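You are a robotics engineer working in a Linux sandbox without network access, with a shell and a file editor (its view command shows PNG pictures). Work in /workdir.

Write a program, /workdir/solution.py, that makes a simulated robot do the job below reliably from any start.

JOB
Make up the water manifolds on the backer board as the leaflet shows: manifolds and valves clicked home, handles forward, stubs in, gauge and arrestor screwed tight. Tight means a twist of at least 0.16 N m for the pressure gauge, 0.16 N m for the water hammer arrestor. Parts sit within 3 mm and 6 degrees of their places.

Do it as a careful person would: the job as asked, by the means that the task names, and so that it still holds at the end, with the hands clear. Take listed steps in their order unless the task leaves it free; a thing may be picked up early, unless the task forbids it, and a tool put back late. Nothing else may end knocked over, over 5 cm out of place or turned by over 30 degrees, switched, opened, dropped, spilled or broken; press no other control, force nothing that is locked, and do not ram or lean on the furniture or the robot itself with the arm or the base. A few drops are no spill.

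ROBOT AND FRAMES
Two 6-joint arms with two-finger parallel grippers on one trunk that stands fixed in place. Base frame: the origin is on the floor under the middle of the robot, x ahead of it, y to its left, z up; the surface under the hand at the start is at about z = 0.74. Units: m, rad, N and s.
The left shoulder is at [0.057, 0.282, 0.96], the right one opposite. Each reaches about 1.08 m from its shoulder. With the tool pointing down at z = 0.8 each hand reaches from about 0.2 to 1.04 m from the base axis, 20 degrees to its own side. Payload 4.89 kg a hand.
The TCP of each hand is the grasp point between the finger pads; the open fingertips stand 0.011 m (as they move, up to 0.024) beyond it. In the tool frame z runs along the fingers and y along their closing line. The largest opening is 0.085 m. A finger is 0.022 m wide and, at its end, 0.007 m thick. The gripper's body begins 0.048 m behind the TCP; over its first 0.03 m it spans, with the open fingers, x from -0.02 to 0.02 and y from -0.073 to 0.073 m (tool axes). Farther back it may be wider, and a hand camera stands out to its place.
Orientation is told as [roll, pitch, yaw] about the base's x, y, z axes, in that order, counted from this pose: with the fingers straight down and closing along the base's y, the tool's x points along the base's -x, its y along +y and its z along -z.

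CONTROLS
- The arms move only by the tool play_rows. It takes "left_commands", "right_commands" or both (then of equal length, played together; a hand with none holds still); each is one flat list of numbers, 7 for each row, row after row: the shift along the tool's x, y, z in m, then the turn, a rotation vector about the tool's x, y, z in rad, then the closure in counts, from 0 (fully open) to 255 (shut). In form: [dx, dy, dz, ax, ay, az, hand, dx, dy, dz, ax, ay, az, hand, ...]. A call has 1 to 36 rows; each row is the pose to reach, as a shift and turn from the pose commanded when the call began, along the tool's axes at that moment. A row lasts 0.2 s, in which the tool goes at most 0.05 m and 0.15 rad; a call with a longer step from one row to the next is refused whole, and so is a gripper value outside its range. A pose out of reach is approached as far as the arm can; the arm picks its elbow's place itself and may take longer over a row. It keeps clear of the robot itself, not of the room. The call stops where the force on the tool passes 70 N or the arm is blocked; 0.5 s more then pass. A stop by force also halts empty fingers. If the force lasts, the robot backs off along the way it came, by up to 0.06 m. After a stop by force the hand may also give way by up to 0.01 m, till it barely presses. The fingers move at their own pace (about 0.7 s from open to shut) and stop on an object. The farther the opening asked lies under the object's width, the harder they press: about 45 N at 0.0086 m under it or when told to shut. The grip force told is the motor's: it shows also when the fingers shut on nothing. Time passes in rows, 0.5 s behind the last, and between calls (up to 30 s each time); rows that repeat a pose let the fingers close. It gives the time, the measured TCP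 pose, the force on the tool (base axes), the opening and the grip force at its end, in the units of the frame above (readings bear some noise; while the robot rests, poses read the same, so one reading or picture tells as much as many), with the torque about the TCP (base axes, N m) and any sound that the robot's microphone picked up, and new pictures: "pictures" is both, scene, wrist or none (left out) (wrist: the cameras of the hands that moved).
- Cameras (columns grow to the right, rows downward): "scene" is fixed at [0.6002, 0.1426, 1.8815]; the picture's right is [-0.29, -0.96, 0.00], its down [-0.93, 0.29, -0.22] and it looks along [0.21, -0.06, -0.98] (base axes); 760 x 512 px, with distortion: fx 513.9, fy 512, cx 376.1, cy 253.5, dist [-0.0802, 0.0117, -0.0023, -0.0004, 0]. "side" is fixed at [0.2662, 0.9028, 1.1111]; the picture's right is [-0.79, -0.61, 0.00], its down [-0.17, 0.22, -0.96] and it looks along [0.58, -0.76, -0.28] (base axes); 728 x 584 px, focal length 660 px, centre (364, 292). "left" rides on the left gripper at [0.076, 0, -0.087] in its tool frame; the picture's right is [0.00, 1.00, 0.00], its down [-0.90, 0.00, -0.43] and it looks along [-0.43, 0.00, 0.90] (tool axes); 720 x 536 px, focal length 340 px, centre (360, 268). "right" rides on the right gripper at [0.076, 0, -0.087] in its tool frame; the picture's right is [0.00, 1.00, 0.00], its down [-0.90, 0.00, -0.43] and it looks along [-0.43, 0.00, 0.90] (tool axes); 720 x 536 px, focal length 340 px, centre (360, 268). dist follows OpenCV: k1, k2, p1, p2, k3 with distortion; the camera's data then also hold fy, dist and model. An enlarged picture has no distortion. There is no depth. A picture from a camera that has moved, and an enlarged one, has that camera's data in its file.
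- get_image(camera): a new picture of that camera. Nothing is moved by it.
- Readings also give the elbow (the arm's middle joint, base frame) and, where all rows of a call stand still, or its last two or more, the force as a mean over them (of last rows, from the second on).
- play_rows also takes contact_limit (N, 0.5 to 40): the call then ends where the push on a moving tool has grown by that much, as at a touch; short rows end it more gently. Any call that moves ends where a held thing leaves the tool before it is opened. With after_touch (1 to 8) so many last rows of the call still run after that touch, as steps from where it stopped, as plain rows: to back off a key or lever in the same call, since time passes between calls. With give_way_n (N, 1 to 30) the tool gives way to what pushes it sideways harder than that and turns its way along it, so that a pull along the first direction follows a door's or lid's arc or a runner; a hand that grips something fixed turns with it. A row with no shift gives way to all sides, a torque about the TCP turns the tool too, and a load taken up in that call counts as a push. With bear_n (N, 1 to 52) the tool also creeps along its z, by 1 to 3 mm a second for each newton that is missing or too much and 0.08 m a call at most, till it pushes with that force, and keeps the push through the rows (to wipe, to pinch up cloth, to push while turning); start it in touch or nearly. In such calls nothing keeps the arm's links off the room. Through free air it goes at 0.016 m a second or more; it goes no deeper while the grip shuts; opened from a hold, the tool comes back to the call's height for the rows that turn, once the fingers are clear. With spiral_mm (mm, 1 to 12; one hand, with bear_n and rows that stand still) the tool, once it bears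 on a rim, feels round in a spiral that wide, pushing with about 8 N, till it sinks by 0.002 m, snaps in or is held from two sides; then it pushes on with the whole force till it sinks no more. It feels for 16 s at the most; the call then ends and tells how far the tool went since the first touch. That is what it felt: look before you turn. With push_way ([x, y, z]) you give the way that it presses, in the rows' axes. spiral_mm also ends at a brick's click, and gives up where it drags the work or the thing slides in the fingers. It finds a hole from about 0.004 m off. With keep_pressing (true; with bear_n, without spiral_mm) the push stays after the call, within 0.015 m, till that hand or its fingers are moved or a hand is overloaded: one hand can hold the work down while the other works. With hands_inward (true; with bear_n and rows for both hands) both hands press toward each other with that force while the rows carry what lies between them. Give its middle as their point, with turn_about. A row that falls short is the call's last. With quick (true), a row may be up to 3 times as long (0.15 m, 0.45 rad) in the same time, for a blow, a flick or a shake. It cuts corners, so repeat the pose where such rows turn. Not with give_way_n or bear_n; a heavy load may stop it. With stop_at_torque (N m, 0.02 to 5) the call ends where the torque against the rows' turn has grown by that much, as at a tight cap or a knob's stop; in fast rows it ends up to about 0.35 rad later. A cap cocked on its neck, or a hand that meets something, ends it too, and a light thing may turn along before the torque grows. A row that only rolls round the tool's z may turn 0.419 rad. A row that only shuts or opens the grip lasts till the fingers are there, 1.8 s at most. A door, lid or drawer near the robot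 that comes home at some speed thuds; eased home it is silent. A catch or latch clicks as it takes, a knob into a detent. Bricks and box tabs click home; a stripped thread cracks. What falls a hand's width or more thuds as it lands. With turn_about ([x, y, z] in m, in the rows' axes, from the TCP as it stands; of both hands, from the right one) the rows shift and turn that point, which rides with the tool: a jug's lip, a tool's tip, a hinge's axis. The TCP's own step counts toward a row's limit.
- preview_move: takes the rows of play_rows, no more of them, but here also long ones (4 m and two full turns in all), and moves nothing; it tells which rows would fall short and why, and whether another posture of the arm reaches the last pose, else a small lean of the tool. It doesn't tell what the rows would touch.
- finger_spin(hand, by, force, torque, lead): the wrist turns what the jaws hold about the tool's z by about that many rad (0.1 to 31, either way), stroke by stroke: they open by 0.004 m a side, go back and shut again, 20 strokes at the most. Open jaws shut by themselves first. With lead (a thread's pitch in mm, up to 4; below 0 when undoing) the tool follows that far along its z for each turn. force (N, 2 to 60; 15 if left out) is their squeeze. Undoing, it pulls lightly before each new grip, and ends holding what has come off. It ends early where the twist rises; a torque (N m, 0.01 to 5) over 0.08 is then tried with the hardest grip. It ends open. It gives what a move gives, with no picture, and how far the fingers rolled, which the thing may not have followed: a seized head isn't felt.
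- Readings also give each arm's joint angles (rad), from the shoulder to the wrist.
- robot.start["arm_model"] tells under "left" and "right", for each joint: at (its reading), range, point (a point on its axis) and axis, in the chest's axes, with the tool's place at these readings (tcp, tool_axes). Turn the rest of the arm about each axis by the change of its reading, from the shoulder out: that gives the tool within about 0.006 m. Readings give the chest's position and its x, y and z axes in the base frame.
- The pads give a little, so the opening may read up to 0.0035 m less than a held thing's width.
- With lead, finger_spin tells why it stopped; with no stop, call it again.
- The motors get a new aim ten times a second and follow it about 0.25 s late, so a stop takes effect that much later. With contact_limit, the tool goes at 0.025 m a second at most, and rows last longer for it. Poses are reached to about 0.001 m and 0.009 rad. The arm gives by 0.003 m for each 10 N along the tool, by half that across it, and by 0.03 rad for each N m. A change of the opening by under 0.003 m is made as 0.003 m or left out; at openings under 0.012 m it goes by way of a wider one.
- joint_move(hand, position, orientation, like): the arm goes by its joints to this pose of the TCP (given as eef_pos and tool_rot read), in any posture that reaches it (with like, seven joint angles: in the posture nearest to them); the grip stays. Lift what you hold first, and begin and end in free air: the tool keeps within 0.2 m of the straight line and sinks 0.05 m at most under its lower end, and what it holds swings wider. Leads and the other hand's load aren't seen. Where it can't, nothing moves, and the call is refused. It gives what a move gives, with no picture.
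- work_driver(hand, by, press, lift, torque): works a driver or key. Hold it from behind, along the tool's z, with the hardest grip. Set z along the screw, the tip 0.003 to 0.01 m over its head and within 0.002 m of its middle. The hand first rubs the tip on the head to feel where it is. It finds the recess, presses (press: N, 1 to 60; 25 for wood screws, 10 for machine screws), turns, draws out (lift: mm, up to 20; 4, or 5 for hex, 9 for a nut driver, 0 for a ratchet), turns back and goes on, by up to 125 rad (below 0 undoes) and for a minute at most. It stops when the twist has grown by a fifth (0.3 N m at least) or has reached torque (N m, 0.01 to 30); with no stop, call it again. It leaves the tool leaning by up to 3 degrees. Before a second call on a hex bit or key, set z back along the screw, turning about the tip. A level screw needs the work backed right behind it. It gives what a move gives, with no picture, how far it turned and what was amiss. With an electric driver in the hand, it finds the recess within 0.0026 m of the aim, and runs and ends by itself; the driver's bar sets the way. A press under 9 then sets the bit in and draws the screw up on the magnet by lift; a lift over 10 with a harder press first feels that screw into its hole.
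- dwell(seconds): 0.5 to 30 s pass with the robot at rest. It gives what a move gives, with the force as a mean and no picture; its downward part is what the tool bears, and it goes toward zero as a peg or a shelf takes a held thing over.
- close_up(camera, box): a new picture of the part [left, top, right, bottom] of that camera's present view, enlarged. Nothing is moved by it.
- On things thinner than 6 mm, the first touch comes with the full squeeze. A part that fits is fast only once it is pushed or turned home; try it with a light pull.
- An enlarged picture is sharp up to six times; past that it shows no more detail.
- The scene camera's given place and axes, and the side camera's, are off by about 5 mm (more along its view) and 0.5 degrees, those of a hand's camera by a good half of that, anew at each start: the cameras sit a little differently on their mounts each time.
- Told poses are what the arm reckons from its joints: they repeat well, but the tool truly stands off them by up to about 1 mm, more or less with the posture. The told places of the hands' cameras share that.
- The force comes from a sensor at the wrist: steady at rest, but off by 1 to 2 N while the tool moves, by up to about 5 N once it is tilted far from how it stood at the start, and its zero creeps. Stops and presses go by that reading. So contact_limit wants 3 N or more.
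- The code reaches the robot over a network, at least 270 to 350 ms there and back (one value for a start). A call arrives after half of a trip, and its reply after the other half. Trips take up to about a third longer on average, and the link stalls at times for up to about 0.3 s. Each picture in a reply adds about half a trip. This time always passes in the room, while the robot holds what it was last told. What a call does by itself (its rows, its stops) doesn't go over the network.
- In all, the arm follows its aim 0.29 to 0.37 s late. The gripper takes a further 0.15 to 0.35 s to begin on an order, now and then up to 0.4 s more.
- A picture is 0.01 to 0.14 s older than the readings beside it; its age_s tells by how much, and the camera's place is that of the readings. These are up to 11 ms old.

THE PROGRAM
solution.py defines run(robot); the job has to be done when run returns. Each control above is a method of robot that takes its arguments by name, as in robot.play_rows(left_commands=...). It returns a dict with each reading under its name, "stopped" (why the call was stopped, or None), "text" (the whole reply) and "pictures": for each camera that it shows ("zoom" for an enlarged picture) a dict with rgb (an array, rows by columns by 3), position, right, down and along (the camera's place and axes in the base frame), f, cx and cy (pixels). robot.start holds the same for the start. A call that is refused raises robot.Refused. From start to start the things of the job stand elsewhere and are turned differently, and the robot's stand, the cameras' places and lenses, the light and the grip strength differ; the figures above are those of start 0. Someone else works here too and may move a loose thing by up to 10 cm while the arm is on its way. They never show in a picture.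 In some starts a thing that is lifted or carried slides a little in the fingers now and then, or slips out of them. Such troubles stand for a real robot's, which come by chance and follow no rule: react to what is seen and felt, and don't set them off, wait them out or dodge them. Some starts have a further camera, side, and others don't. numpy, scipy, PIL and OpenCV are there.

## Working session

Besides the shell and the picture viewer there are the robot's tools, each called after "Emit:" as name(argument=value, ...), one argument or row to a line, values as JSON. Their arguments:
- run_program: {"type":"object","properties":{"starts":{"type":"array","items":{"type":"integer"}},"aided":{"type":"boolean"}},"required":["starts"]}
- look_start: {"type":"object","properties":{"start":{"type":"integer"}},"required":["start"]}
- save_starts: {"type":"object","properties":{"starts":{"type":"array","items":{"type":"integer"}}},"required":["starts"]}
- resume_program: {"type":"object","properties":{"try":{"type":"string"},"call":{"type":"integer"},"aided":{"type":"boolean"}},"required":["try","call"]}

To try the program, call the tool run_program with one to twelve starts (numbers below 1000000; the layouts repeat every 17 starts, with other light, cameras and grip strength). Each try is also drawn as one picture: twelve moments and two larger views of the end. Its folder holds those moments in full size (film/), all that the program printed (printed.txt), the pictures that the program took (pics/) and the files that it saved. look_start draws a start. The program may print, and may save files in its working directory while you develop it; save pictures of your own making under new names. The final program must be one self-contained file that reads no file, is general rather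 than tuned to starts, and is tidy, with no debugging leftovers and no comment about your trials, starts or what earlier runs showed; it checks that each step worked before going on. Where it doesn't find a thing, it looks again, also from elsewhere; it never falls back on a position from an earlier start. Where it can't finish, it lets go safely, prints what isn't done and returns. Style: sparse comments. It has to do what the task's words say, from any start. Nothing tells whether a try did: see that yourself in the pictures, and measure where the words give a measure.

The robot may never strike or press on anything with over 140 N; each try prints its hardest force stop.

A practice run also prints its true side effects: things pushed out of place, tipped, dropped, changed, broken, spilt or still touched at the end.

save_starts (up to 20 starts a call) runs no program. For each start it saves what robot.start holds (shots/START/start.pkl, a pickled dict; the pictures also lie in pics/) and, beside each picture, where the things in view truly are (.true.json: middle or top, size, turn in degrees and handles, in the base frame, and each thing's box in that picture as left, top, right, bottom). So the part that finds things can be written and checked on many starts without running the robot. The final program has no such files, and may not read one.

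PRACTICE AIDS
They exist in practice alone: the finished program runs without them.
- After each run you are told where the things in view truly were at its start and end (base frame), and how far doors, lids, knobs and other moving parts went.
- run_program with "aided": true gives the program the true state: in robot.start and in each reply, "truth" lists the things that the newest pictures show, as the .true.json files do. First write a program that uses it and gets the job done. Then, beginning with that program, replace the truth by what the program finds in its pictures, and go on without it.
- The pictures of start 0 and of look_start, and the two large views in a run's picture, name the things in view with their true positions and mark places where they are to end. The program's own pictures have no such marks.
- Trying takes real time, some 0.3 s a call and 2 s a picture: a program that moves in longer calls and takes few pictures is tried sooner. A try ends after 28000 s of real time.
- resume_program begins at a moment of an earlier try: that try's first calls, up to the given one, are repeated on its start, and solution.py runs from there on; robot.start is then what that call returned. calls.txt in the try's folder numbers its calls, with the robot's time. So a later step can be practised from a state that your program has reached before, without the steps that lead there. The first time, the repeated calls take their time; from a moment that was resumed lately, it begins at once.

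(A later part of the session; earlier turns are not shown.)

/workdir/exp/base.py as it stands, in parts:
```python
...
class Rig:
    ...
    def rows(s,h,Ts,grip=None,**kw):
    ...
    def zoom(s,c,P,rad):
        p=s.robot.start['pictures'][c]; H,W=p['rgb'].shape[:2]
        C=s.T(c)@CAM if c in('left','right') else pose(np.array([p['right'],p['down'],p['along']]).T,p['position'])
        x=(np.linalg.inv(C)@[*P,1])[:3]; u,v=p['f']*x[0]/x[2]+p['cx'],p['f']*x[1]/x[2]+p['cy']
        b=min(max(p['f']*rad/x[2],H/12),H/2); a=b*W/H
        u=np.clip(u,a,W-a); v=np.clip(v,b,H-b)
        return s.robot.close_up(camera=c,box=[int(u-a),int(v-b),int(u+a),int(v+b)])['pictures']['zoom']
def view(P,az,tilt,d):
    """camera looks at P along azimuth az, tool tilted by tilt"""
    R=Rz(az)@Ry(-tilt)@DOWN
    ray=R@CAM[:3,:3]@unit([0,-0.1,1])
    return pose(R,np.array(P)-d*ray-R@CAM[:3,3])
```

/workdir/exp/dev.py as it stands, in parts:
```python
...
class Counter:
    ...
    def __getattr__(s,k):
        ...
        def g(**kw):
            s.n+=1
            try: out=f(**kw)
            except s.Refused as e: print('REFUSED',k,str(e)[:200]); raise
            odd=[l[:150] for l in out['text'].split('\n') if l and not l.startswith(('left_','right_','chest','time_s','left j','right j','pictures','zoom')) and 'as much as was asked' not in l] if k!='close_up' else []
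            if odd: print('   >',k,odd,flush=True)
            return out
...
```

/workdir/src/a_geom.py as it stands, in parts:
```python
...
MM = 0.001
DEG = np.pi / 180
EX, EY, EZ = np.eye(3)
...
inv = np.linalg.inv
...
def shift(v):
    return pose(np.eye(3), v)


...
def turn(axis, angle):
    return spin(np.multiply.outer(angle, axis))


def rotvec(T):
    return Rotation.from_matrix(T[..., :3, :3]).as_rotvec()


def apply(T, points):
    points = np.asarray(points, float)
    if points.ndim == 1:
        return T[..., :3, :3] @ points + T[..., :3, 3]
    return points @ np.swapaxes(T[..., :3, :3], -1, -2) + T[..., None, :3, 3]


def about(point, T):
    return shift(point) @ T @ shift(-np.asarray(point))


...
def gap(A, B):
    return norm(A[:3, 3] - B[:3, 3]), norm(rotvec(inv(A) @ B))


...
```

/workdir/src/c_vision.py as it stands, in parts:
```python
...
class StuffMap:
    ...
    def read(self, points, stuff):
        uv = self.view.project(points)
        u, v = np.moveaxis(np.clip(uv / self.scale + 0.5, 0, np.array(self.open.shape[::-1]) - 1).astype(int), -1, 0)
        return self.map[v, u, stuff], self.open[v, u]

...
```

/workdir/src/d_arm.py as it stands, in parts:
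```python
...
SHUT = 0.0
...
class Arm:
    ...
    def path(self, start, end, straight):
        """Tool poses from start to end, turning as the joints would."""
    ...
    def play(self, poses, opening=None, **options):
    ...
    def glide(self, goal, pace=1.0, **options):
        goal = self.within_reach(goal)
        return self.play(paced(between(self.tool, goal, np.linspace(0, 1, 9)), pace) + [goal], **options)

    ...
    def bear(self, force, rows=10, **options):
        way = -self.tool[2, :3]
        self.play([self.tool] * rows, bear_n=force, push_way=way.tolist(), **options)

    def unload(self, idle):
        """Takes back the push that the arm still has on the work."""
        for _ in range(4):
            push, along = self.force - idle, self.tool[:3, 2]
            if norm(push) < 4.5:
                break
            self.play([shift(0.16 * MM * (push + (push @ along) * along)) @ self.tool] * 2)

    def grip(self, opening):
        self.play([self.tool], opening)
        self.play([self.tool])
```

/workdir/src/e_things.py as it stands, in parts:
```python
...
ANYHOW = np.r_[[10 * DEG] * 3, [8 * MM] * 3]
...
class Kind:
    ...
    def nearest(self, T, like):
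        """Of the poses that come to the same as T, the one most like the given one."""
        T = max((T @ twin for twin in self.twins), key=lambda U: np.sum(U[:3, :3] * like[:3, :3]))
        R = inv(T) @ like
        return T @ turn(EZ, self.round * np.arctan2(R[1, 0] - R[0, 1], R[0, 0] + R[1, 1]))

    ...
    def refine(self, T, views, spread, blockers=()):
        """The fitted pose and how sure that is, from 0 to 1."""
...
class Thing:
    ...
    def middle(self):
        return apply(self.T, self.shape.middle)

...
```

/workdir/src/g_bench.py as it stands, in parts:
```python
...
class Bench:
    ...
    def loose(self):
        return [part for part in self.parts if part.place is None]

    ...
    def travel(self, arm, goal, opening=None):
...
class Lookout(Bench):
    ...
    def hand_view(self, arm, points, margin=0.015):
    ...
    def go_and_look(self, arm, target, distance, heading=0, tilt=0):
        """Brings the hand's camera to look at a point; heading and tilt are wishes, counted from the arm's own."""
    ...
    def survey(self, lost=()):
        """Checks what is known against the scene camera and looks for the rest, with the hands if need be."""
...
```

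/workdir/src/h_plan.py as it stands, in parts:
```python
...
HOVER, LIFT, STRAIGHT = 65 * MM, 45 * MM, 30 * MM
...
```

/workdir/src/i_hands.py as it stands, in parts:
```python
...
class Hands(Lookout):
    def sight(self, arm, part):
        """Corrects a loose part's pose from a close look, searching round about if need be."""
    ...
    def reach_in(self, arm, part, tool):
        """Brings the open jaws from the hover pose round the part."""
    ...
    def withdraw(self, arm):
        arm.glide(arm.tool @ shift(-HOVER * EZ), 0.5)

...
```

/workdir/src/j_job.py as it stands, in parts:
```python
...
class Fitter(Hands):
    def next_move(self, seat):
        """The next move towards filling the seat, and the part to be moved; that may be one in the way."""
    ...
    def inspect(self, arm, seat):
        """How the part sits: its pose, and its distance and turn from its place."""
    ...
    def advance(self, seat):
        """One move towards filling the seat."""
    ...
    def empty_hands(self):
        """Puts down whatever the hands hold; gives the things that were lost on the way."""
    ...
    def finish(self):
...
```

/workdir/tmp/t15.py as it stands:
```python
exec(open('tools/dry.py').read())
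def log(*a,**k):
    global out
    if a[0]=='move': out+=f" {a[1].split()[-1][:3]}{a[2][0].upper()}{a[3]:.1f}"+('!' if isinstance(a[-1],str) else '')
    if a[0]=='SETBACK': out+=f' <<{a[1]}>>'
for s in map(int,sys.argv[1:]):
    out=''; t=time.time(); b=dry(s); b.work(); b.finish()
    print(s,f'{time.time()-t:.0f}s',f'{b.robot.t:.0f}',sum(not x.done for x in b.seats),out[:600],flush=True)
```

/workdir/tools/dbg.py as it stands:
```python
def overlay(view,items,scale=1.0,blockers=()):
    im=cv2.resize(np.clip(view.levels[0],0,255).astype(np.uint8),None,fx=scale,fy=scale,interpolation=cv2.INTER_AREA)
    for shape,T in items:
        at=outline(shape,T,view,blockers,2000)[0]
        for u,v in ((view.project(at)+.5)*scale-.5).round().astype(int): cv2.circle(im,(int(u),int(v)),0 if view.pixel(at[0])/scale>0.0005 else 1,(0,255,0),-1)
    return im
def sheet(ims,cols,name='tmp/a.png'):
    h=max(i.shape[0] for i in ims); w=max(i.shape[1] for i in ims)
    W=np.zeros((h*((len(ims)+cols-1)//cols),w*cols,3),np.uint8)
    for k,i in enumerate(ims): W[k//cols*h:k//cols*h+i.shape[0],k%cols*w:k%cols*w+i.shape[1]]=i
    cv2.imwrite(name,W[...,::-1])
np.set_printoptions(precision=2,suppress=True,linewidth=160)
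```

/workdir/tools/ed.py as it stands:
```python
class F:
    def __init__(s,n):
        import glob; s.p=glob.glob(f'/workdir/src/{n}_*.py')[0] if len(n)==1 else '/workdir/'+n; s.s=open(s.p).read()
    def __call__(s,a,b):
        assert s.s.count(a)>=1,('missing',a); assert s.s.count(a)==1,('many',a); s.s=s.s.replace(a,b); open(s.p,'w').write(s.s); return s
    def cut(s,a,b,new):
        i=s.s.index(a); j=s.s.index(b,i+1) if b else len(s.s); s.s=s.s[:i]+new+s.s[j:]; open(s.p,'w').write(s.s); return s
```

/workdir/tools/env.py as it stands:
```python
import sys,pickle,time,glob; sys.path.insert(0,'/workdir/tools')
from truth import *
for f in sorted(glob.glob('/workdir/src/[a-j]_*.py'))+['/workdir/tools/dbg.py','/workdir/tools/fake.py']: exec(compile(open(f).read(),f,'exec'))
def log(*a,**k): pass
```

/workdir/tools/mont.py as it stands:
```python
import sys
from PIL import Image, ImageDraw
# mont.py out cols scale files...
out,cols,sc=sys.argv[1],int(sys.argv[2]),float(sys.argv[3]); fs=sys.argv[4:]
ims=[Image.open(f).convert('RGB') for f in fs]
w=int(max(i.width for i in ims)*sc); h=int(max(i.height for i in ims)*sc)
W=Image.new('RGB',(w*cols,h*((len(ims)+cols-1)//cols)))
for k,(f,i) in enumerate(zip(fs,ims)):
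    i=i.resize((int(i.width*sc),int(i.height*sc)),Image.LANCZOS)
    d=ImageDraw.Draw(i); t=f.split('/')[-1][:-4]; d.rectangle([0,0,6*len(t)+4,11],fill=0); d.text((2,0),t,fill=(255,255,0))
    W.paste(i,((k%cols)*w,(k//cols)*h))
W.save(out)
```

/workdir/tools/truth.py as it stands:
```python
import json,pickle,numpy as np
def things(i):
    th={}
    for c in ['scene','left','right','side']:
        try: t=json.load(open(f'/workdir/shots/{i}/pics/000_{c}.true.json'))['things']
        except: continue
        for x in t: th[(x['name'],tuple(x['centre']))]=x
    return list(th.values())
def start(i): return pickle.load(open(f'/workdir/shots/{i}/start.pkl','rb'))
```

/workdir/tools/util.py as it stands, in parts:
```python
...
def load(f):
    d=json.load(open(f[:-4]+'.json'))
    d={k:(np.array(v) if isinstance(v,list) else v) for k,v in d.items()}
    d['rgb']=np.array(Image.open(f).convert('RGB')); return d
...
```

```bash
cd /workdir; export OMP_NUM_THREADS=1
python - <<'E'
import sys; sys.path.insert(0,'tools')
from ed import F
g=F('g')
g('''        for T, sure in sorted(found, key=lambda pair: -pair[1]):
            if all(''','''        for T, sure in sorted(found, key=lambda pair: -pair[1]):
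            T = self.settled(kind.shape, T, view)
            if all(''')
g('''    def find_parts(self''','''    def settled(self, shape, T, view):
        """A thing that is seen in the bench top, or just over it, lies on it."""
        low, ray = apply(T, shape.corners)[:, 2].min() - self.top, T[:3, 3] - view.eye
        return shift(-ray * low / ray[2]) @ T if low < 6 * MM else T

    def find_parts(self''')
j=F('j')
j('''        move, part = self.next_move(seat)
''','''        try:
            move, part = self.next_move(seat)
        except Stuck:
            self.examine(seat.kind)
            move, part = self.next_move(seat)
''')
i=F('i')
i('''    def look_in_hand(self''','''    def examine(self, kind):
        """Takes a close look at all loose parts of a kind."""
        for part in self.loose():
            if part.kind is kind and part.T is not None:
                arm = self.arms[int(part.middle[1] < 0)]
                self.go_and_look(arm, part.middle, 0.2, 0, 20 * DEG)
                self.sight(arm, part)

    def look_in_hand(self''')
E
cat > exp/e30.py <<'E'


def twist(b,arm,part,steps,opening):
    hold=part.T@inv(arm.in_hand)
    b.travel(arm,hold@shift(-HOVER*EZ),opening); b.reach_in(arm,part,hold); arm.grip(SHUT); T0=arm.tool
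    for a in steps:
        arm.play([about(part.T[:3,3],turn(EZ,a*DEG))@T0]*4)
        print('  twist',a,f'{rotvec(arm.tool@inv(T0))[2]/DEG:.1f}',np.round(arm.reply[arm.name+'_ft_torque'],3),arm.reply[arm.name+'_grip_force'],flush=True)
        if part.kind.sort=='valve':
            v=b.hand_view(arm,apply(part.T,part.shape.corners)); T,s=part.kind.refine(part.T,[v],ANYHOW); print('     seen',f'{s:.2f}',rotvec(part.kind.nearest(T,part.T)@inv(part.T))/DEG)
    arm.grip(opening); b.withdraw(arm)

def run(robot):
  try:
    b=Fitter(Counter(robot)); S=b.seats; b.survey()
    def do(seat):
        b.seats,keep=[seat],b.seats
        for _ in range(8):
            if seat.part: break
            try: b.advance(seat)
            except Setback as e: log('SETBACK',e); b.seats=keep; b.empty_hands(); b.survey([e.thing] if isinstance(e,Lost) else [])
        b.seats=keep
        return next(a for a in b.arms if gap(a.tool,a.home)[0]>.03)
    do(S[0])
    arm=do(S[4]); twist(b,arm,S[4].part,[0,2,5,10,20],.041); b.inspect(arm,S[4])
    ci=Fitter.click_in
    def click(s,arm,goal,idle):
        s.look_in_hand(arm); arm.unload(idle); T0=arm.tool
        arm.glide(about(goal[:3,3],turn(EZ,3*DEG))@T0,.2); print('torque',arm.reply[arm.name+'_ft_torque']); s.look_in_hand(arm)
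        return False
    Fitter.click_in=click
    do(S[5]); do(S[6])
    arm=do(S[3]); twist(b,arm,S[3].part,[0,-.5,-1,-2,-4,-7,0,1,2,4],.06); b.inspect(arm,S[3])
    b.finish()
  except Exception: traceback.print_exc(file=__import__('sys').stdout)
E
./mk exp/e30.py
```

```text
(no output)
```

Emit:
run_program(
  starts=[2,9],
)

```text
start 2: the program ran to its end; ended at 643 s after 258 calls; force stops 0; side effects: none; picture: runs/018_start2/film.png
truly, at the start (base frame, m): backer board middle [0.657, 0.025, 0.76], turned -90.0 degrees; pipe stub middle [0.567, -0.239, 0.797], turned 158.0 degrees; pipe stub middle [0.596, -0.31, 0.797], turned 158.0 degrees; pipe stub middle [0.526, -0.34, 0.797], turned 158.0 degrees; pipe stub middle [0.617, -0.259, 0.797], turned 158.0 degrees; pipe stub middle [0.546, -0.289, 0.797], turned 158.0 degrees; pipe stub middle [0.575, -0.361, 0.797], turned 158.0 degrees; cold manifold middle [0.837, 0.046, 0.768], turned -77.0 degrees; cold shutoff valve middle [0.69, 0.366, 0.755], turned 5.0 degrees; cold shutoff valve middle [0.762, 0.459, 0.755], turned -40.0 degrees; cold shutoff valve middle [0.501, 0.25, 0.755], turned -133.0 degrees; cold shutoff valve middle [0.653, 0.45, 0.755], turned 67.0 degrees; pressure gauge middle [0.768, 0.292, 0.761], turned 29.0 degrees; hot manifold middle [0.743, -0.385, 0.753], turned 80.0 degrees; hot shutoff valve middle [0.581, 0.555, 0.755], turned -138.0 degrees; hot shutoff valve middle [0.555, 0.366, 0.755], turned -169.0 degrees
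truly, at the end (base frame, m): backer board middle [0.657, 0.028, 0.76], turned -91.0 degrees; pipe stub middle [0.567, -0.239, 0.797], turned 158.0 degrees; pipe stub middle [0.596, -0.31, 0.797], turned 158.0 degrees; pipe stub middle [0.526, -0.34, 0.797], turned 158.0 degrees; pipe stub middle [0.617, -0.259, 0.797], turned 158.0 degrees; pipe stub middle [0.546, -0.289, 0.797], turned 158.0 degrees; pipe stub middle [0.575, -0.361, 0.797], turned 158.0 degrees; cold manifold middle [0.707, 0.038, 0.794], turned -91.0 degrees; cold shutoff valve middle [0.701, 0.14, 0.833], turned -72.0 degrees; cold shutoff valve middle [0.7, 0.087, 0.833], turned -86.0 degrees; cold shutoff valve middle [0.699, 0.032, 0.833], turned -89.0 degrees; cold shutoff valve middle [0.653, 0.45, 0.755], turned 67.0 degrees; pressure gauge middle [0.705, -0.098, 0.822], turned 10.0 degrees; hot manifold middle [0.743, -0.385, 0.753], turned 80.0 degrees; hot shutoff valve middle [0.581, 0.555, 0.755], turned -138.0 degrees; hot shutoff valve middle [0.555, 0.366, 0.755], turned -169.0 degrees
14 -0.65 -1.43] [36]
388 stand 0.1459 [0.4 0.3 1.2] 
394 sight cold valve 0.8743 [-0.18 -0.38  0.47] 1.201 [37]
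394 move cold valve left 0.07164 0.4339 [805.82 407.62 772.52] final 
398 sight cold valve 0.8274 [-0.12 -0.13 -0.04] 0.971 [38]
406 grip 26 [ 0.75  1.11 -0.93] 
414 in hand cold valve 0.8416 [-0.39 -0.19  0.35] [-0.06 -0.42 -0.58] [39]
414 host cold manifold 0.875 [ 0.41  0.05 -0.12] [ 0.03  0.02 -0.15] [40]
416 in hand cold valve 0.8405 [ 0.05  0.02 -0.04] [-0.01 -0.03  0.14] [41]
416 host cold manifold 0.8366 [ 0.19 -0.1  -0.13] [0.04 0.01 0.04] [42]
419 over [ 0.59 -0.47 27.29] 
425 entered [0.69 0.03 5.99] [-2.02  1.55 10.87] 
425 in hand cold valve 0.8366 [ 0.26  0.09 -0.17] [-0.12  0.43  0.36] [43]
torque [-0.12, 0.01, -0.09]
431 in hand cold valve 0.8472 [-0.12 -0.    0.08] [ 0.02 -0.17  0.12] [44]
436 SEATED cold valve 0.8403 [ 0.07 -0.06  5.36] [-0.26  0.75  1.94] [45]
441 SEATED cold valve 0.9036 [ 0.03 -0.14  6.4 ] [-0.09  0.1   2.3 ] [46]
   > play_rows ['heard: snap']
454 press 38 [-0.06  0.08 -0.53] [-5.12  1.61 30.06] 
460 SEATED cold valve 0.8522 [-0.62 -0.3   0.18] [0.2  0.28 2.12] [47]
460 move pressure gauge left 0.01074 0.3341 [764.72 289.85 761.07] final 
466 sight pressure gauge 0.9569 [3.3  2.02 0.35] 0.1481 [48]
475 grip 42.8 [ 0.52  0.64 -0.4 ] 
482 in hand pressure gauge 0.8695 [ 0.15 -0.28 -0.55] [0.18 0.28 0.  ] [49]
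482 host cold manifold 0.8747 [-0.11  0.56 -0.04] [-0.    0.    0.55] [50]
484 in hand pressure gauge 0.8948 [-0.04  0.01  0.07] [-0.04  0.02  0.  ] [51]
484 host cold manifold 0.8363 [-0.47  0.29 -0.06] [ 0.01 -0.   -0.32] [52]
486 over [ 0.91 -0.47 18.79] 
493 entered [-0.29 -0.47  5.49] [-4.22  1.36  8.9 ] 
   > finger_spin ['fingers rolled: 15.184', 'strokes: 6']
   > finger_spin ['fingers rolled: 3.526', 'strokes: 4', 'stopped: the twist at the wrist rose to the torque asked for']
595 screwed 19.51 18.71 the twist at the wrist rose to the torque asked for  
600 SEATED pressure gauge 0.941 [-1.63  0.1   0.22] [-0.02  0.15  0.  ] [53]
  twist 0 -0.0 [-0.06  0.08  0.  ] 46.5
  twist -0.5 -0.0 [-0.06  0.08  0.25] 45.9
  twist -1 -1.0 [-0.1   0.02  0.28] 46.3
  twist -2 -1.9 [-0.09 -0.01  0.3 ] 46.3
  twist -4 -4.1 [0.2  0.17 0.28] 46.2
  twist -7 -6.9 [0.13 0.18 0.3 ] 46.5
  twist 0 -1.3 [ 0.21  0.2  -0.29] 46.1
  twist 1 0.9 [ 0.13  0.19 -0.27] 45.5
  twist 2 2.3 [ 0.19  0.25 -0.25] 46.5
  twist 4 3.9 [ 0.19  0.24 -0.22] 46.2
637 SEATED pressure gauge 0.9328 [-1.23  0.13  0.2 ] [-0.18 -0.06 -0.  ] [54]

start 9: the program ran to its end; ended at 815 s after 330 calls; force stops 2, the hardest at 70 N; side effects: none; picture: runs/018_start9/film.png
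truly, at the start (base frame, m): backer board middle [0.637, 0.049, 0.76], turned 90.0 degrees; pipe stub middle [0.639, -0.196, 0.797], turned 168.0 degrees; pipe stub middle [0.68, -0.261, 0.797], turned 168.0 degrees; pipe stub middle [0.616, -0.304, 0.797], turned 168.0 degrees; pipe stub middle [0.692, -0.207, 0.797], turned 168.0 degrees; pipe stub middle [0.628, -0.25, 0.797], turned 168.0 degrees; pipe stub middle [0.669, -0.314, 0.797], turned 168.0 degrees; cold manifold middle [0.826, -0.008, 0.768], turned -96.0 degrees; cold shutoff valve middle [0.758, 0.403, 0.755], turned -171.0 degrees; cold shutoff valve middle [0.784, 0.31, 0.755], turned 49.0 degrees; cold shutoff valve middle [0.553, 0.393, 0.755], turned 176.0 degrees; cold shutoff valve middle [0.472, 0.242, 0.755], turned 99.0 degrees; pressure gauge middle [0.689, 0.332, 0.761], turned 12.0 degrees; hot manifold middle [0.822, -0.305, 0.753], turned -65.0 degrees; hot shutoff valve middle [0.607, 0.302, 0.755], turned 29.0 degrees; hot shutoff valve middle [0.659, 0.435, 0.755], turned -141.0 degrees
truly, at the end (base frame, m): backer board middle [0.637, 0.047, 0.76], turned 90.0 degrees; pipe stub middle [0.639, -0.196, 0.797], turned 168.0 degrees; pipe stub middle [0.68, -0.261, 0.797], turned 168.0 degrees; pipe stub middle [0.616, -0.304, 0.797], turned 168.0 degrees; pipe stub middle [0.692, -0.207, 0.797], turned 168.0 degrees; pipe stub middle [0.628, -0.25, 0.797], turned 168.0 degrees; pipe stub middle [0.669, -0.314, 0.797], turned 168.0 degrees; cold manifold middle [0.587, 0.035, 0.794], turned 90.0 degrees; cold shutoff valve middle [0.594, -0.014, 0.833], turned 89.0 degrees; cold shutoff valve middle [0.594, 0.041, 0.833], turned 86.0 degrees; cold shutoff valve middle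 [0.594, -0.067, 0.833], turned 104.0 degrees; cold shutoff valve middle [0.472, 0.242, 0.755], turned 99.0 degrees; pressure gauge middle [0.587, 0.171, 0.822], turned -34.0 degrees; hot manifold middle [0.822, -0.305, 0.753], turned -65.0 degrees; hot shutoff valve middle [0.607, 0.302, 0.755], turned 29.0 degrees; hot shutoff valve middle [0.659, 0.435, 0.755], turned -141.0 degrees
t cold manifold 0.8932 [-0.05  0.82 -0.04] [-0.01 -0.01 -0.03] [64]
   > play_rows ['stops so far: 2, the hardest at 70 N']
662 over [ 0.2  -0.71 18.98] 
   > play_rows ['stops so far: 2, the hardest at 70 N']
   > play_rows ['stops so far: 2, the hardest at 70 N']
668 entered [-0.1  -0.11  4.98] [-1.88  0.56  7.62] 
   > play_rows ['stops so far: 2, the hardest at 70 N']
   > finger_spin ['stops so far: 2, the hardest at 70 N', 'fingers rolled: 16.005', 'strokes: 7']
   > finger_spin ['stops so far: 2, the hardest at 70 N', 'fingers rolled: 2.862', 'strokes: 4', 'stopped: the twist at the wrist rose to the torque asked for']
771 screwed 17.38 18.87 the twist at the wrist rose to the torque asked for  
   > play_rows ['stops so far: 2, the hardest at 70 N']
   > play_rows ['stops so far: 2, the hardest at 70 N']
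   > play_rows ['stops so far: 2, the hardest at 70 N']
776 SEATED pressure gauge 0.9424 [ 0.69 -0.5  -0.12] [-0.05  0.12  0.  ] [65]
   > play_rows ['stops so far: 2, the hardest at 70 N']
   > play_rows ['stops so far: 2, the hardest at 70 N']
   > play_rows ['stops so far: 2, the hardest at 70 N']
   > play_rows ['stops so far: 2, the hardest at 70 N']
   > play_rows ['stops so far: 2, the hardest at 70 N']
   > play_rows ['stops so far: 2, the hardest at 70 N']
  twist 0 0.0 [-0.1  -0.17  0.02] 58.5
   > play_rows ['stops so far: 2, the hardest at 70 N']
  twist -0.5 -0.1 [-0.1  -0.12  0.3 ] 58.7
   > play_rows ['stops so far: 2, the hardest at 70 N']
  twist -1 -0.6 [-0.15 -0.19  0.31] 59.3
   > play_rows ['stops so far: 2, the hardest at 70 N']
  twist -2 -2.1 [-0.03 -0.24  0.32] 58.2
   > play_rows ['stops so far: 2, the hardest at 70 N']
  twist -4 -4.1 [-0.1  -0.26  0.32] 58.8
   > play_rows ['stops so far: 2, the hardest at 70 N']
  twist -7 -6.7 [-0.04 -0.18  0.31] 58.6
   > play_rows ['stops so far: 2, the hardest at 70 N']
  twist 0 -1.3 [-0.02 -0.23 -0.27] 59.3
   > play_rows ['stops so far: 2, the hardest at 70 N']
  twist 1 1.2 [-0.1  -0.15 -0.26] 59.2
   > play_rows ['stops so far: 2, the hardest at 70 N']
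  twist 2 1.8 [-0.07 -0.16 -0.24] 58.5
   > play_rows ['stops so far: 2, the hardest at 70 N']
  twist 4 4.2 [ 0.03 -0.16 -0.22] 59.4
   > play_rows ['stops so far: 2, the hardest at 70 N']
   > play_rows ['stops so far: 2, the hardest at 70 N']
   > play_rows ['stops so far: 2, the hardest at 70 N']
811 SEATED pressure gauge 0.9475 [ 0.48 -0.28 -0.22] [0.01 0.13 0.  ] [66]
   > play_rows ['stops so far: 2, the hardest at 70 N']
```

```bash
cd /workdir; sed -i "s/'pictures','zoom'/'pictures','zoom','stops so far'/" exp/dev.py; for s in 2 9; do grep -vE "stops so far: [0-9], the hardest at 70 N'\]$|^[0-9]+ (host|over|grip|spot)" runs/018_start$s/printed.txt | cut -c1-230 | awk -v n=$([ $s = 2 ] && echo 60 || echo 112) 'NR<=n'; echo; done
```

```text
6 survey [] ['cold manifold'] [1]
52 calibrate left [657.12  24.78 740.06] [3.1  1.1  1.98] [-0.08 -0.03  0.04] [0.86 0.89 0.9  0.9  0.83] 
78 calibrate right [656.92  25.23 739.96] [-0.07  1.31 -1.01] [-0.01 -0.    0.21] [0.9  0.91 0.89 0.88 0.89] 
87 sweep [0.85 0.04] [] [2]
87 move cold manifold left 0.1878 0.759 [836.57  45.55 768.22] final 
94 sight cold manifold 0.8201 [ 0.09  0.48 -0.36] 0.3242 [3]
107 in hand cold manifold 0.8849 [-0.85 -0.59  0.45] [ 0.97 -0.3  -0.19] [4]
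109 in hand cold manifold 0.901 [-0.19 -0.1  -0.04] [ 0.14 -0.29  0.07] [6]
119 entered [0.16 0.04 0.83] [-0.44  1.28 12.69] 
   > play_rows ['heard: snap']
122 bear 24 [ 0.16  0.14 -0.37] [-1.72  1.49 22.51] 
131 SEATED cold manifold 0.8676 [-0.42  0.37 -3.64] [-1.39  0.56  0.31] [8]
134 SEATED cold manifold 0.834 [-0.04  2.72  1.1 ] [ 0.05 -0.66  0.28] [9]
134 move cold valve left 5.814 30.58 [687.45 361.79 754.54] [660.7  353.3  772.05] 
141 sight cold valve 0.8813 [1.93 2.83 0.25] 0.5908 [10]
158 in hand cold valve 0.7731 [5.78 3.98 6.14] [-68.08   0.22  40.01] [11]
168 stand 0.7053 [ 0.2 -0.2  1.4] 
173 sight cold valve 0.8419 [2.79 9.19 0.47] 79.74 [12]
173 move cold valve left 0.1453 0.1323 [668.79 357.19 772.52] final 
182 sight cold valve 0.8092 [-0.66  0.6   0.  ] 0.4357 [13]
200 in hand cold valve 0.8602 [ 0.05 -1.02 -0.29] [-0.19  0.07  0.94] [14]
202 in hand cold valve 0.8443 [ 0.02  0.   -0.01] [-0.    0.02 -0.07] [16]
211 entered [0.6  0.34 4.99] [-2.89  1.23 10.31] 
   > play_rows ['heard: snap']
214 bear 24 [0.6  0.34 0.09] [-5.85  1.73 21.52] 
223 SEATED cold valve 0.8419 [-0.35  0.07  0.05] [-0.21 -0.01 -0.09] [18]
  twist 0 0.0 [-0.12 -0.05  0.01] 47.0
     seen 0.87 [ 0.04  0.12 -0.08]
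  twist 2 1.8 [-0.08  0.03 -0.11] 46.8
     seen 0.88 [-0.01  0.02  1.93]
  twist 5 4.8 [-0.02  0.1  -0.1 ] 46.9
     seen 0.86 [0.21 0.19 4.69]
  twist 10 10.3 [ 0.    0.01 -0.08] 46.5
     seen 0.87 [ 0.15 -0.08 10.17]
  twist 20 19.8 [-0.11 -0.01 -0.12] 46.7
     seen 0.85 [  -0.24   -0.02 -117.89]
249 SEATED cold valve 0.8239 [ 0.07 -2.44  0.38] [-0.01  0.15 20.76] [19]
255 SEATED cold valve 0.8821 [ 0.25 -2.4   0.66] [ 0.11 -0.3  20.31] [20]
255 move cold valve left 5.755 30.58 [757.85 454.18 754.54] [811.3  402.7  772.05] 
263 sight cold valve 0.9597 [ 3.45  4.02 -0.  ] 0.6989 [21]
278 in hand cold valve 0.8615 [-0.13 -0.89 -0.9 ] [-2.32 -1.08 -1.26] [22]
284 stand 0.4336 [0.5 0.  1.7] 
289 sight cold valve 0.8727 [-0.14 -0.26  0.49] 0.7089 [23]
289 move cold valve left 0.06719 0.422 [805.86 407.74 772.54] final 
295 sight cold valve 0.8583 [-0.39 -0.05 -0.1 ] 0.5577 [24]
310 in hand cold valve 0.8488 [-0.48  0.13  0.14] [ 0.03 -0.34 -0.49] [25]
313 in hand cold valve 0.8463 [ 0.05  0.   -0.01] [-0.05  0.05 -0.11] [27]
322 entered [1.21 0.27 6.21] [-1.38  0.42 10.04] 
322 in hand cold valve 0.8569 [ 0.32 -0.09 -0.18] [-0.07  1.09 -1.07] [29]
torque [-0.17, -0.07, -0.08]
327 in hand cold valve 0.8513 [ 0.1  -0.02 -0.1 ] [-0.02 -0.04 -0.15] [30]
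333 SEATED cold valve 0.8731 [ 0.71 -0.42  5.75] [-0.05  1.01  4.04] [31]
337 SEATED cold valve 0.8868 [ 0.75 -0.38  6.65] [-0.28  0.48  4.03] [32]
   > play_rows ['heard: snap']
350 press 38 [ 0.09  0.14 -0.53] [-5.06  0.24 29.4 ] 
356 SEATED cold valve 0.8766 [-0.04 -0.32 -0.11] [0.08 0.3  4.16] [33]
360 SEATED cold valve 0.8587 [ 0.25 -0.24  0.57] [-0.2  -0.32  3.28] [34]
360 move cold valve left 5.577 30.38 [502.7  246.96 754.67] [811.3  402.7  772.05] 
366 sight cold valve 0.9161 [-2.09  2.85 -0.13] 0.5624 [35]
383 in hand cold valve 0.8693 [-0.06 -1.16 -0.76] [-3.14 -0.65 -1.43] [36]

7 survey [] [] [1]
47 calibrate left [637.23  48.31 740.13] [ 3.52 -2.26 -1.27] [ 0.03 -0.16  0.37] [0.89 0.9  0.93 0.89 0.91] 
73 calibrate right [637.59  47.94 739.95] [-1.12  3.06  0.6 ] [0.21 0.06 0.31] [0.89 0.91 0.89 0.87 0.9 ] 
73 move cold manifold right 0.1762 1.347 [827.02  -9.66 769.76] final 
80 sight cold manifold 0.8553 [-0.66  1.66 -1.02] 0.9952 [2]
100 in hand cold manifold 0.884 [-1.06 -0.53  1.44] [-0.4  -1.46  0.07] [3]
103 in hand cold manifold 0.9038 [ 0.06 -0.01  0.05] [ 0.04 -0.02  0.03] [5]
113 entered [0.59 0.94 0.66] [-2.96 -2.82 12.1 ] 
116 bear 24 [0.89 1.04 0.46] [-5.04 -4.4  22.67] 
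   > play_rows ['heard: snap']
119 bear 31 [ 0.29  0.64 -0.54] [-7.13 -6.12 28.99] 
128 SEATED cold manifold 0.8268 [ 0.07 -1.19 -1.57] [ 0.53 -0.2   0.07] [7]
128 move cold valve left 5.931 30.78 [555.79 390.76 754.63] [605.7  565.3  772.05] 
140 sight cold valve 0.8243 [-2.58  1.93  0.13] 0.9399 [8]
156 in hand cold valve 0.848 [1.77 0.15 2.26] [-16.9    0.04   9.06] [9]
162 stand 0.704 [ 0.7 -0.9  0.9] 
168 sight cold valve 0.8835 [1.93 2.08 0.63] 24.82 [10]
168 move cold valve left 0.3644 0.413 [612.93 562.08 772.68] final 
173 sight cold valve 0.8305 [ 0.99  0.38 -0.14] 0.2946 [11]
190 in hand cold valve 0.8268 [0.03 0.89 0.22] [-0.19 -0.04  0.44] [12]
192 in hand cold valve 0.8222 [ 0.03 -0.06 -0.03] [0.04 0.   0.08] [14]
201 entered [ 0.88 -1.15  6.06] [-1.34  0.96  9.21] 
204 bear 24 [ 0.98 -1.85  4.36] [-2.45  0.71 21.04] 
   > play_rows ['heard: snap']
207 bear 31 [ 0.98 -1.85 -0.44] [-3.82  1.46 27.32] 
216 SEATED cold valve 0.8349 [ 0.69 -1.7  -0.63] [ 0.56  0.47 -6.53] [16]
223 SEATED cold valve 0.8664 [ 1.05 -2.36  0.83] [ 0.61  0.22 -6.55] [17]
247 SEATED cold valve 0.81 [ 0.74 -1.69  0.01] [ 0.45  0.66 -5.77] [18]
255 SEATED cold valve 0.8707 [ 0.95 -2.11  0.84] [ 0.45  0.49 -6.09] [19]
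  twist 0 0.0 [-0.03 -0.18  0.01] 59.4
     seen 0.84 [ 0.74 -0.36 -6.05]
  twist 2 1.7 [-0.02 -0.19 -0.16] 59.6
     seen 0.84 [ 0.73 -0.38 -3.98]
  twist 5 5.0 [-0.15 -0.21 -0.1 ] 60.1
     seen 0.83 [ 0.69 -0.02 -1.15]
  twist 10 9.8 [-0.2  -0.09 -0.17] 59.3
     seen 0.83 [0.72 0.06 3.71]
  twist 20 20.1 [-0.26 -0.12 -0.16] 59.3
     seen 0.87 [  0.19  -0.82 110.93]
288 SEATED cold valve 0.8311 [0.28 0.74 0.12] [ 0.55 -0.43 14.11] [20]
296 SEATED cold valve 0.8724 [0.56 0.42 1.02] [ 0.48 -0.56 14.53] [21]
296 move cold valve left 8.377 6.492 [785.87 307.22 754.59] [811.   307.43 753.49] 
304 sight cold valve 0.9195 [-0.97  2.57  0.26] 0.3997 [22]
317 in hand cold valve 0.9253 [ 0.81 -0.07  0.22] [-0.48  0.26  0.22] [23]
323 stand 0.3497 [0.5 0.6 1.8] 
328 sight cold valve 0.9177 [0.44 0.09 0.34] 0.3714 [24]
328 move cold valve left 5.924 30.93 [811.44 300.09 754.88] [803.5  300.   772.05] 
332 sight cold valve 0.8346 [0.46 0.31 0.22] 0.5141 [25]
   > play_rows ['stopped in row 5 (left hand): the held thing left the tool; the commanded pose is now the measured one']
345 SETBACK the cold valve slipped out 
349 survey ['cold valve'] [] [26]
349 move cold valve left 6.485 30.14 [796.12 297.7  754.77] [803.5  300.   772.05] 
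365 sight cold valve 0.9387 [-0.2   3.41 -0.68] 12.85 [27]
365 move cold valve left 8.318 6.504 [760.69 400.58 754.56] [811.   407.43 753.49] 
380 sight cold valve 0.886 [-1.96  2.53  0.1 ] 0.05782 [28]
396 in hand cold valve 0.895 [ 0.02  0.75 -0.27] [ 3.26  0.12 -0.15] [29]
401 stand 0.3669 [-0.4  0.6  0.6] 
407 sight cold valve 0.8984 [0.41 0.17 0.21] 0.2417 [30]
407 move cold valve left 5.84 30.92 [811.41 400.17 754.75] [803.5  400.   772.05] 
411 sight cold valve 0.8221 [ 0.95 -0.43  0.42] 0.6292 [31]
427 in hand cold valve 0.7994 [2.81 0.76 1.53] [-14.58   0.46   8.19] [32]
434 stand 1.16 [-0.2 -0.2  1.6] 
439 sight cold valve 0.901 [-0.02  1.72  0.31] 20.66 [33]
439 move cold valve left 0.1814 0.373 [810.98 401.72 772.36] final 
447 sight cold valve 0.8539 [0.71 1.35 0.03] 0.6172 [34]
462 in hand cold valve 0.8446 [ 0.46 -0.05  0.36] [0.1  0.02 0.01] [35]
464 in hand cold valve 0.8462 [-0.02  0.    0.01] [-0.01 -0.01 -0.01] [37]
474 entered [0.37 0.02 6.12] [-2.04  2.05  9.93] 
474 in hand cold valve 0.8679 [-0.34 -0.01  0.07] [ 0.2  -0.57  1.13] [39]
torque [0.0, -0.06, 0.1]
479 in hand cold valve 0.8372 [-0.35  0.23 -0.11] [-0.2  -0.03  2.41] [40]
485 SEATED cold valve 0.7962 [ 0.17 -0.14  5.94] [-0.3  -0.01 -0.99] [41]
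489 SEATED cold valve 0.8581 [ 0.01 -0.12  6.54] [-0.87 -0.08 -0.34] [42]
   > play_rows ['heard: snap', 'stops so far: 1, the hardest at 70 N', 'stopped in row 5 (left hand): the force on the tool passed its limit at 70 N (the readings are from after the stop); the commanded pose is now the mea']
501 press 38 [ 0.09  0.98 -0.13] [-1.57  0.5  13.61] 
505 SEATED cold valve 0.8064 [-0.12  0.01  0.28] [-0.11  0.2  -0.84] [43]
505 move cold valve left 8.435 5.723 [795.92 301.11 754.09] [811.   387.43 753.49] 
512 sight cold valve 0.8443 [-0.44  0.14 -0.18] 0.6634 [44]
525 in hand cold valve 0.8935 [ 1.53  1.88 -3.24] [7.59 0.77 0.24] [45]
531 stand 0.74 [-0.3 -0.4  2.3] 
536 sight cold valve 0.8972 [ 1.6   4.42 -0.32] 13.84 [46]
536 move cold valve left 7.062 31.97 [812.6  384.42 754.22] [783.76 301.94 772.05] 
542 sight cold valve 0.8051 [ 2.04 -1.52  0.73] 0.7772 [47]
558 in hand cold valve 0.8045 [ 3.78  0.23 -0.98] [-14.45   0.71   7.43] [48]
565 stand 1.116 [-0.3 -0.3  2.2] 
570 sight cold valve 0.8649 [-0.6   1.62  0.31] 20.64 [49]
570 move cold valve left 0.1915 0.3712 [790.4  301.62 772.36] final 
578 sight cold valve 0.8299 [ 1.08  1.09 -0.  ] 0.6074 [50]
593 in hand cold valve 0.8322 [0.45 0.11 0.19] [ 0.6  -0.08  0.4 ] [51]
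595 in hand cold valve 0.8462 [-0.17 -0.02  0.26] [-0.02  0.05 -0.17] [53]
604 entered [-0.44 -0.06  5.07] [-1.69  1.64 10.  ] 
604 in hand cold valve 0.839 [ 0.4   0.19 -0.43] [-0.38  0.83  1.13] [55]
torque [0.02, -0.16, -0.06]
610 in hand cold valve 0.8411 [-0.4   0.27  0.02] [-0.02 -0.38  4.16] [56]
616 SEATED cold valve 0.7877 [-0.07 -0.32  5.75] [ 0.06 -0.6  -3.15] [57]
620 SEATED cold valve 0.8667 [-0.11 -0.28  6.45] [-0.33 -0.33 -2.87] [58]
   > play_rows ['heard: snap', 'stops so far: 2, the hardest at 70 N', 'stopped in row 5 (left hand): the force on the tool passed its limit at 70 N (the readings are from after the stop); the commanded pose is now the mea']
632 press 38 [0.52 0.76 0.07] [-1.31  0.71 11.83] 
635 SEATED cold valve 0.8189 [ 0.42  0.08 -0.21] [-0.06  0.46 -2.83] [59]
635 move pressure gauge left 0.0119 0.2837 [691.17 330.36 761.06] final 
641 sight pressure gauge 0.9544 [-1.17  2.19  0.2 ] 0.3116 [60]
656 in hand pressure gauge 0.6991 [0.98 0.29 0.17] [-0.1   0.19  0.  ] [61]
659 in hand pressure gauge 0.6662 [-0.  0.  0.] [ 0.    0.02 -0.  ] [63]
668 entered [-0.1  -0.11  4.98] [-1.88  0.56  7.62] 
   > finger_spin ['stops so far: 2, the hardest at 70 N', 'fingers rolled: 16.005', 'strokes: 7']
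   > finger_spin ['stops so far: 2, the hardest at 70 N', 'fingers rolled: 2.862', 'strokes: 4', 'stopped: the twist at the wrist rose to the torque asked for']
771 screwed 17.38 18.87 the twist at the wrist rose to the torque asked for  
776 SEATED pressure gauge 0.9424 [ 0.69 -0.5  -0.12] [-0.05  0.12  0.  ] [65]
  twist 0 0.0 [-0.1  -0.17  0.02] 58.5
  twist -0.5 -0.1 [-0.1  -0.12  0.3 ] 58.7
  twist -1 -0.6 [-0.15 -0.19  0.31] 59.3
  twist -2 -2.1 [-0.03 -0.24  0.32] 58.2
```

```bash
cd /workdir; export OMP_NUM_THREADS=1
ls runs/018_start9/pics | head -5; ls runs/018_start9/pics | wc -l; cat runs/018_start9/pics/$(ls runs/018_start9/pics | grep json | tail -1); cat > tmp/t23.py <<'E'
exec(open('tools/env.py').read())
import json,re,os
for run,byaw in (('017_start5',-90),('018_start2',-90.5),('018_start9',90)):
    calls=[l.split() for l in open(f'runs/{run}/calls.txt')]
    cu=[(int(c[0]),float(c[1])) for c in calls if len(c)>3 and c[3]=='close_up']
    fs=sorted(glob.glob(f'runs/{run}/pics/*zoom.json'))
    print(run,len(cu),len(fs))
    L=open(f'runs/{run}/printed.txt').read().split('\n'); w=None
    for i,l in enumerate(L):
        if re.match(r'\d+ grip',l): w=l.split()[2]
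        if re.match(r'\d+ SEATED \w+ valve',l) and last!='S':
            print('   roll %.1f'%roll,'w',w,l[:110]); last='S'
        if re.match(r'\d+ host \w+ manifold',l):
            t=int(l.split()[0]); k=np.argmin([abs(c[1]-t) for c in cu]); j=json.load(open(fs[k])); r=np.array(j['right'])
            roll=(np.degrees(np.arctan2(r[1],r[0]))-byaw-90+90)%180-90; last='H'
E
python tmp/t23.py
```

```text
000_left.json
000_left.png
000_right.json
000_right.png
000_scene.json
182
{"position": [0.5112, 0.1813, 0.9975], "right": [0.1272, 0.9919, -0.0029], "down": [0.8931, -0.1133, 0.4353], "along": [0.4315, -0.058, -0.9003], "f": 1069.6, "cx": 374.1, "cy": 290.0, "age_s": 0.02}017_start5 178 178
   roll -75.9 w 26 777 SEATED cold valve 0.8337 [0.06 0.21 1.11] [-0.07  1.44 -1.21] [53]
   roll 44.6 w 26.9 860 SEATED cold valve 0.8444 [ 0.6 -0.4  1. ] [1.41 1.48 0.26] [62]
   roll 40.4 w 26.9 1005 SEATED cold valve 0.8005 [ 0.11 -0.38  0.9 ] [0.67 0.34 0.09] [76]
   roll -45.4 w 26.9 1107 SEATED hot valve 0.8611 [ 0.29 -0.75  0.47] [-0.46  0.19 -0.19] [88]
   roll 29.2 w 26 1212 SEATED hot valve 0.8795 [ 0.74 -1.93  0.32] [1.4  0.58 5.65] [99]
018_start2 67 67
   roll -43.9 w 26.8 223 SEATED cold valve 0.8419 [-0.35  0.07  0.05] [-0.21 -0.01 -0.09] [18]
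   roll 74.6 w 26 333 SEATED cold valve 0.8731 [ 0.71 -0.42  5.75] [-0.05  1.01  4.04] [31]
   roll -75.4 w 26 436 SEATED cold valve 0.8403 [ 0.07 -0.06  5.36] [-0.26  0.75  1.94] [45]
018_start9 87 87
   roll 15.2 w 26 216 SEATED cold valve 0.8349 [ 0.69 -1.7  -0.63] [ 0.56  0.47 -6.53] [16]
   roll -30.4 w 26 485 SEATED cold valve 0.7962 [ 0.17 -0.14  5.94] [-0.3  -0.01 -0.99] [41]
   roll -30.9 w 26 616 SEATED cold valve 0.7877 [-0.07 -0.32  5.75] [ 0.06 -0.6  -3.15] [57]
```

```bash
cd /workdir; python tools/mont.py tmp/o.png 3 0.85 runs/017_start5/v055.jpg runs/017_start5/v069.jpg runs/018_start2/v011.jpg runs/018_start9/v032.jpg runs/018_start9/v009.jpg runs/017_start5/v046.jpg
```

```text
(no output)
```

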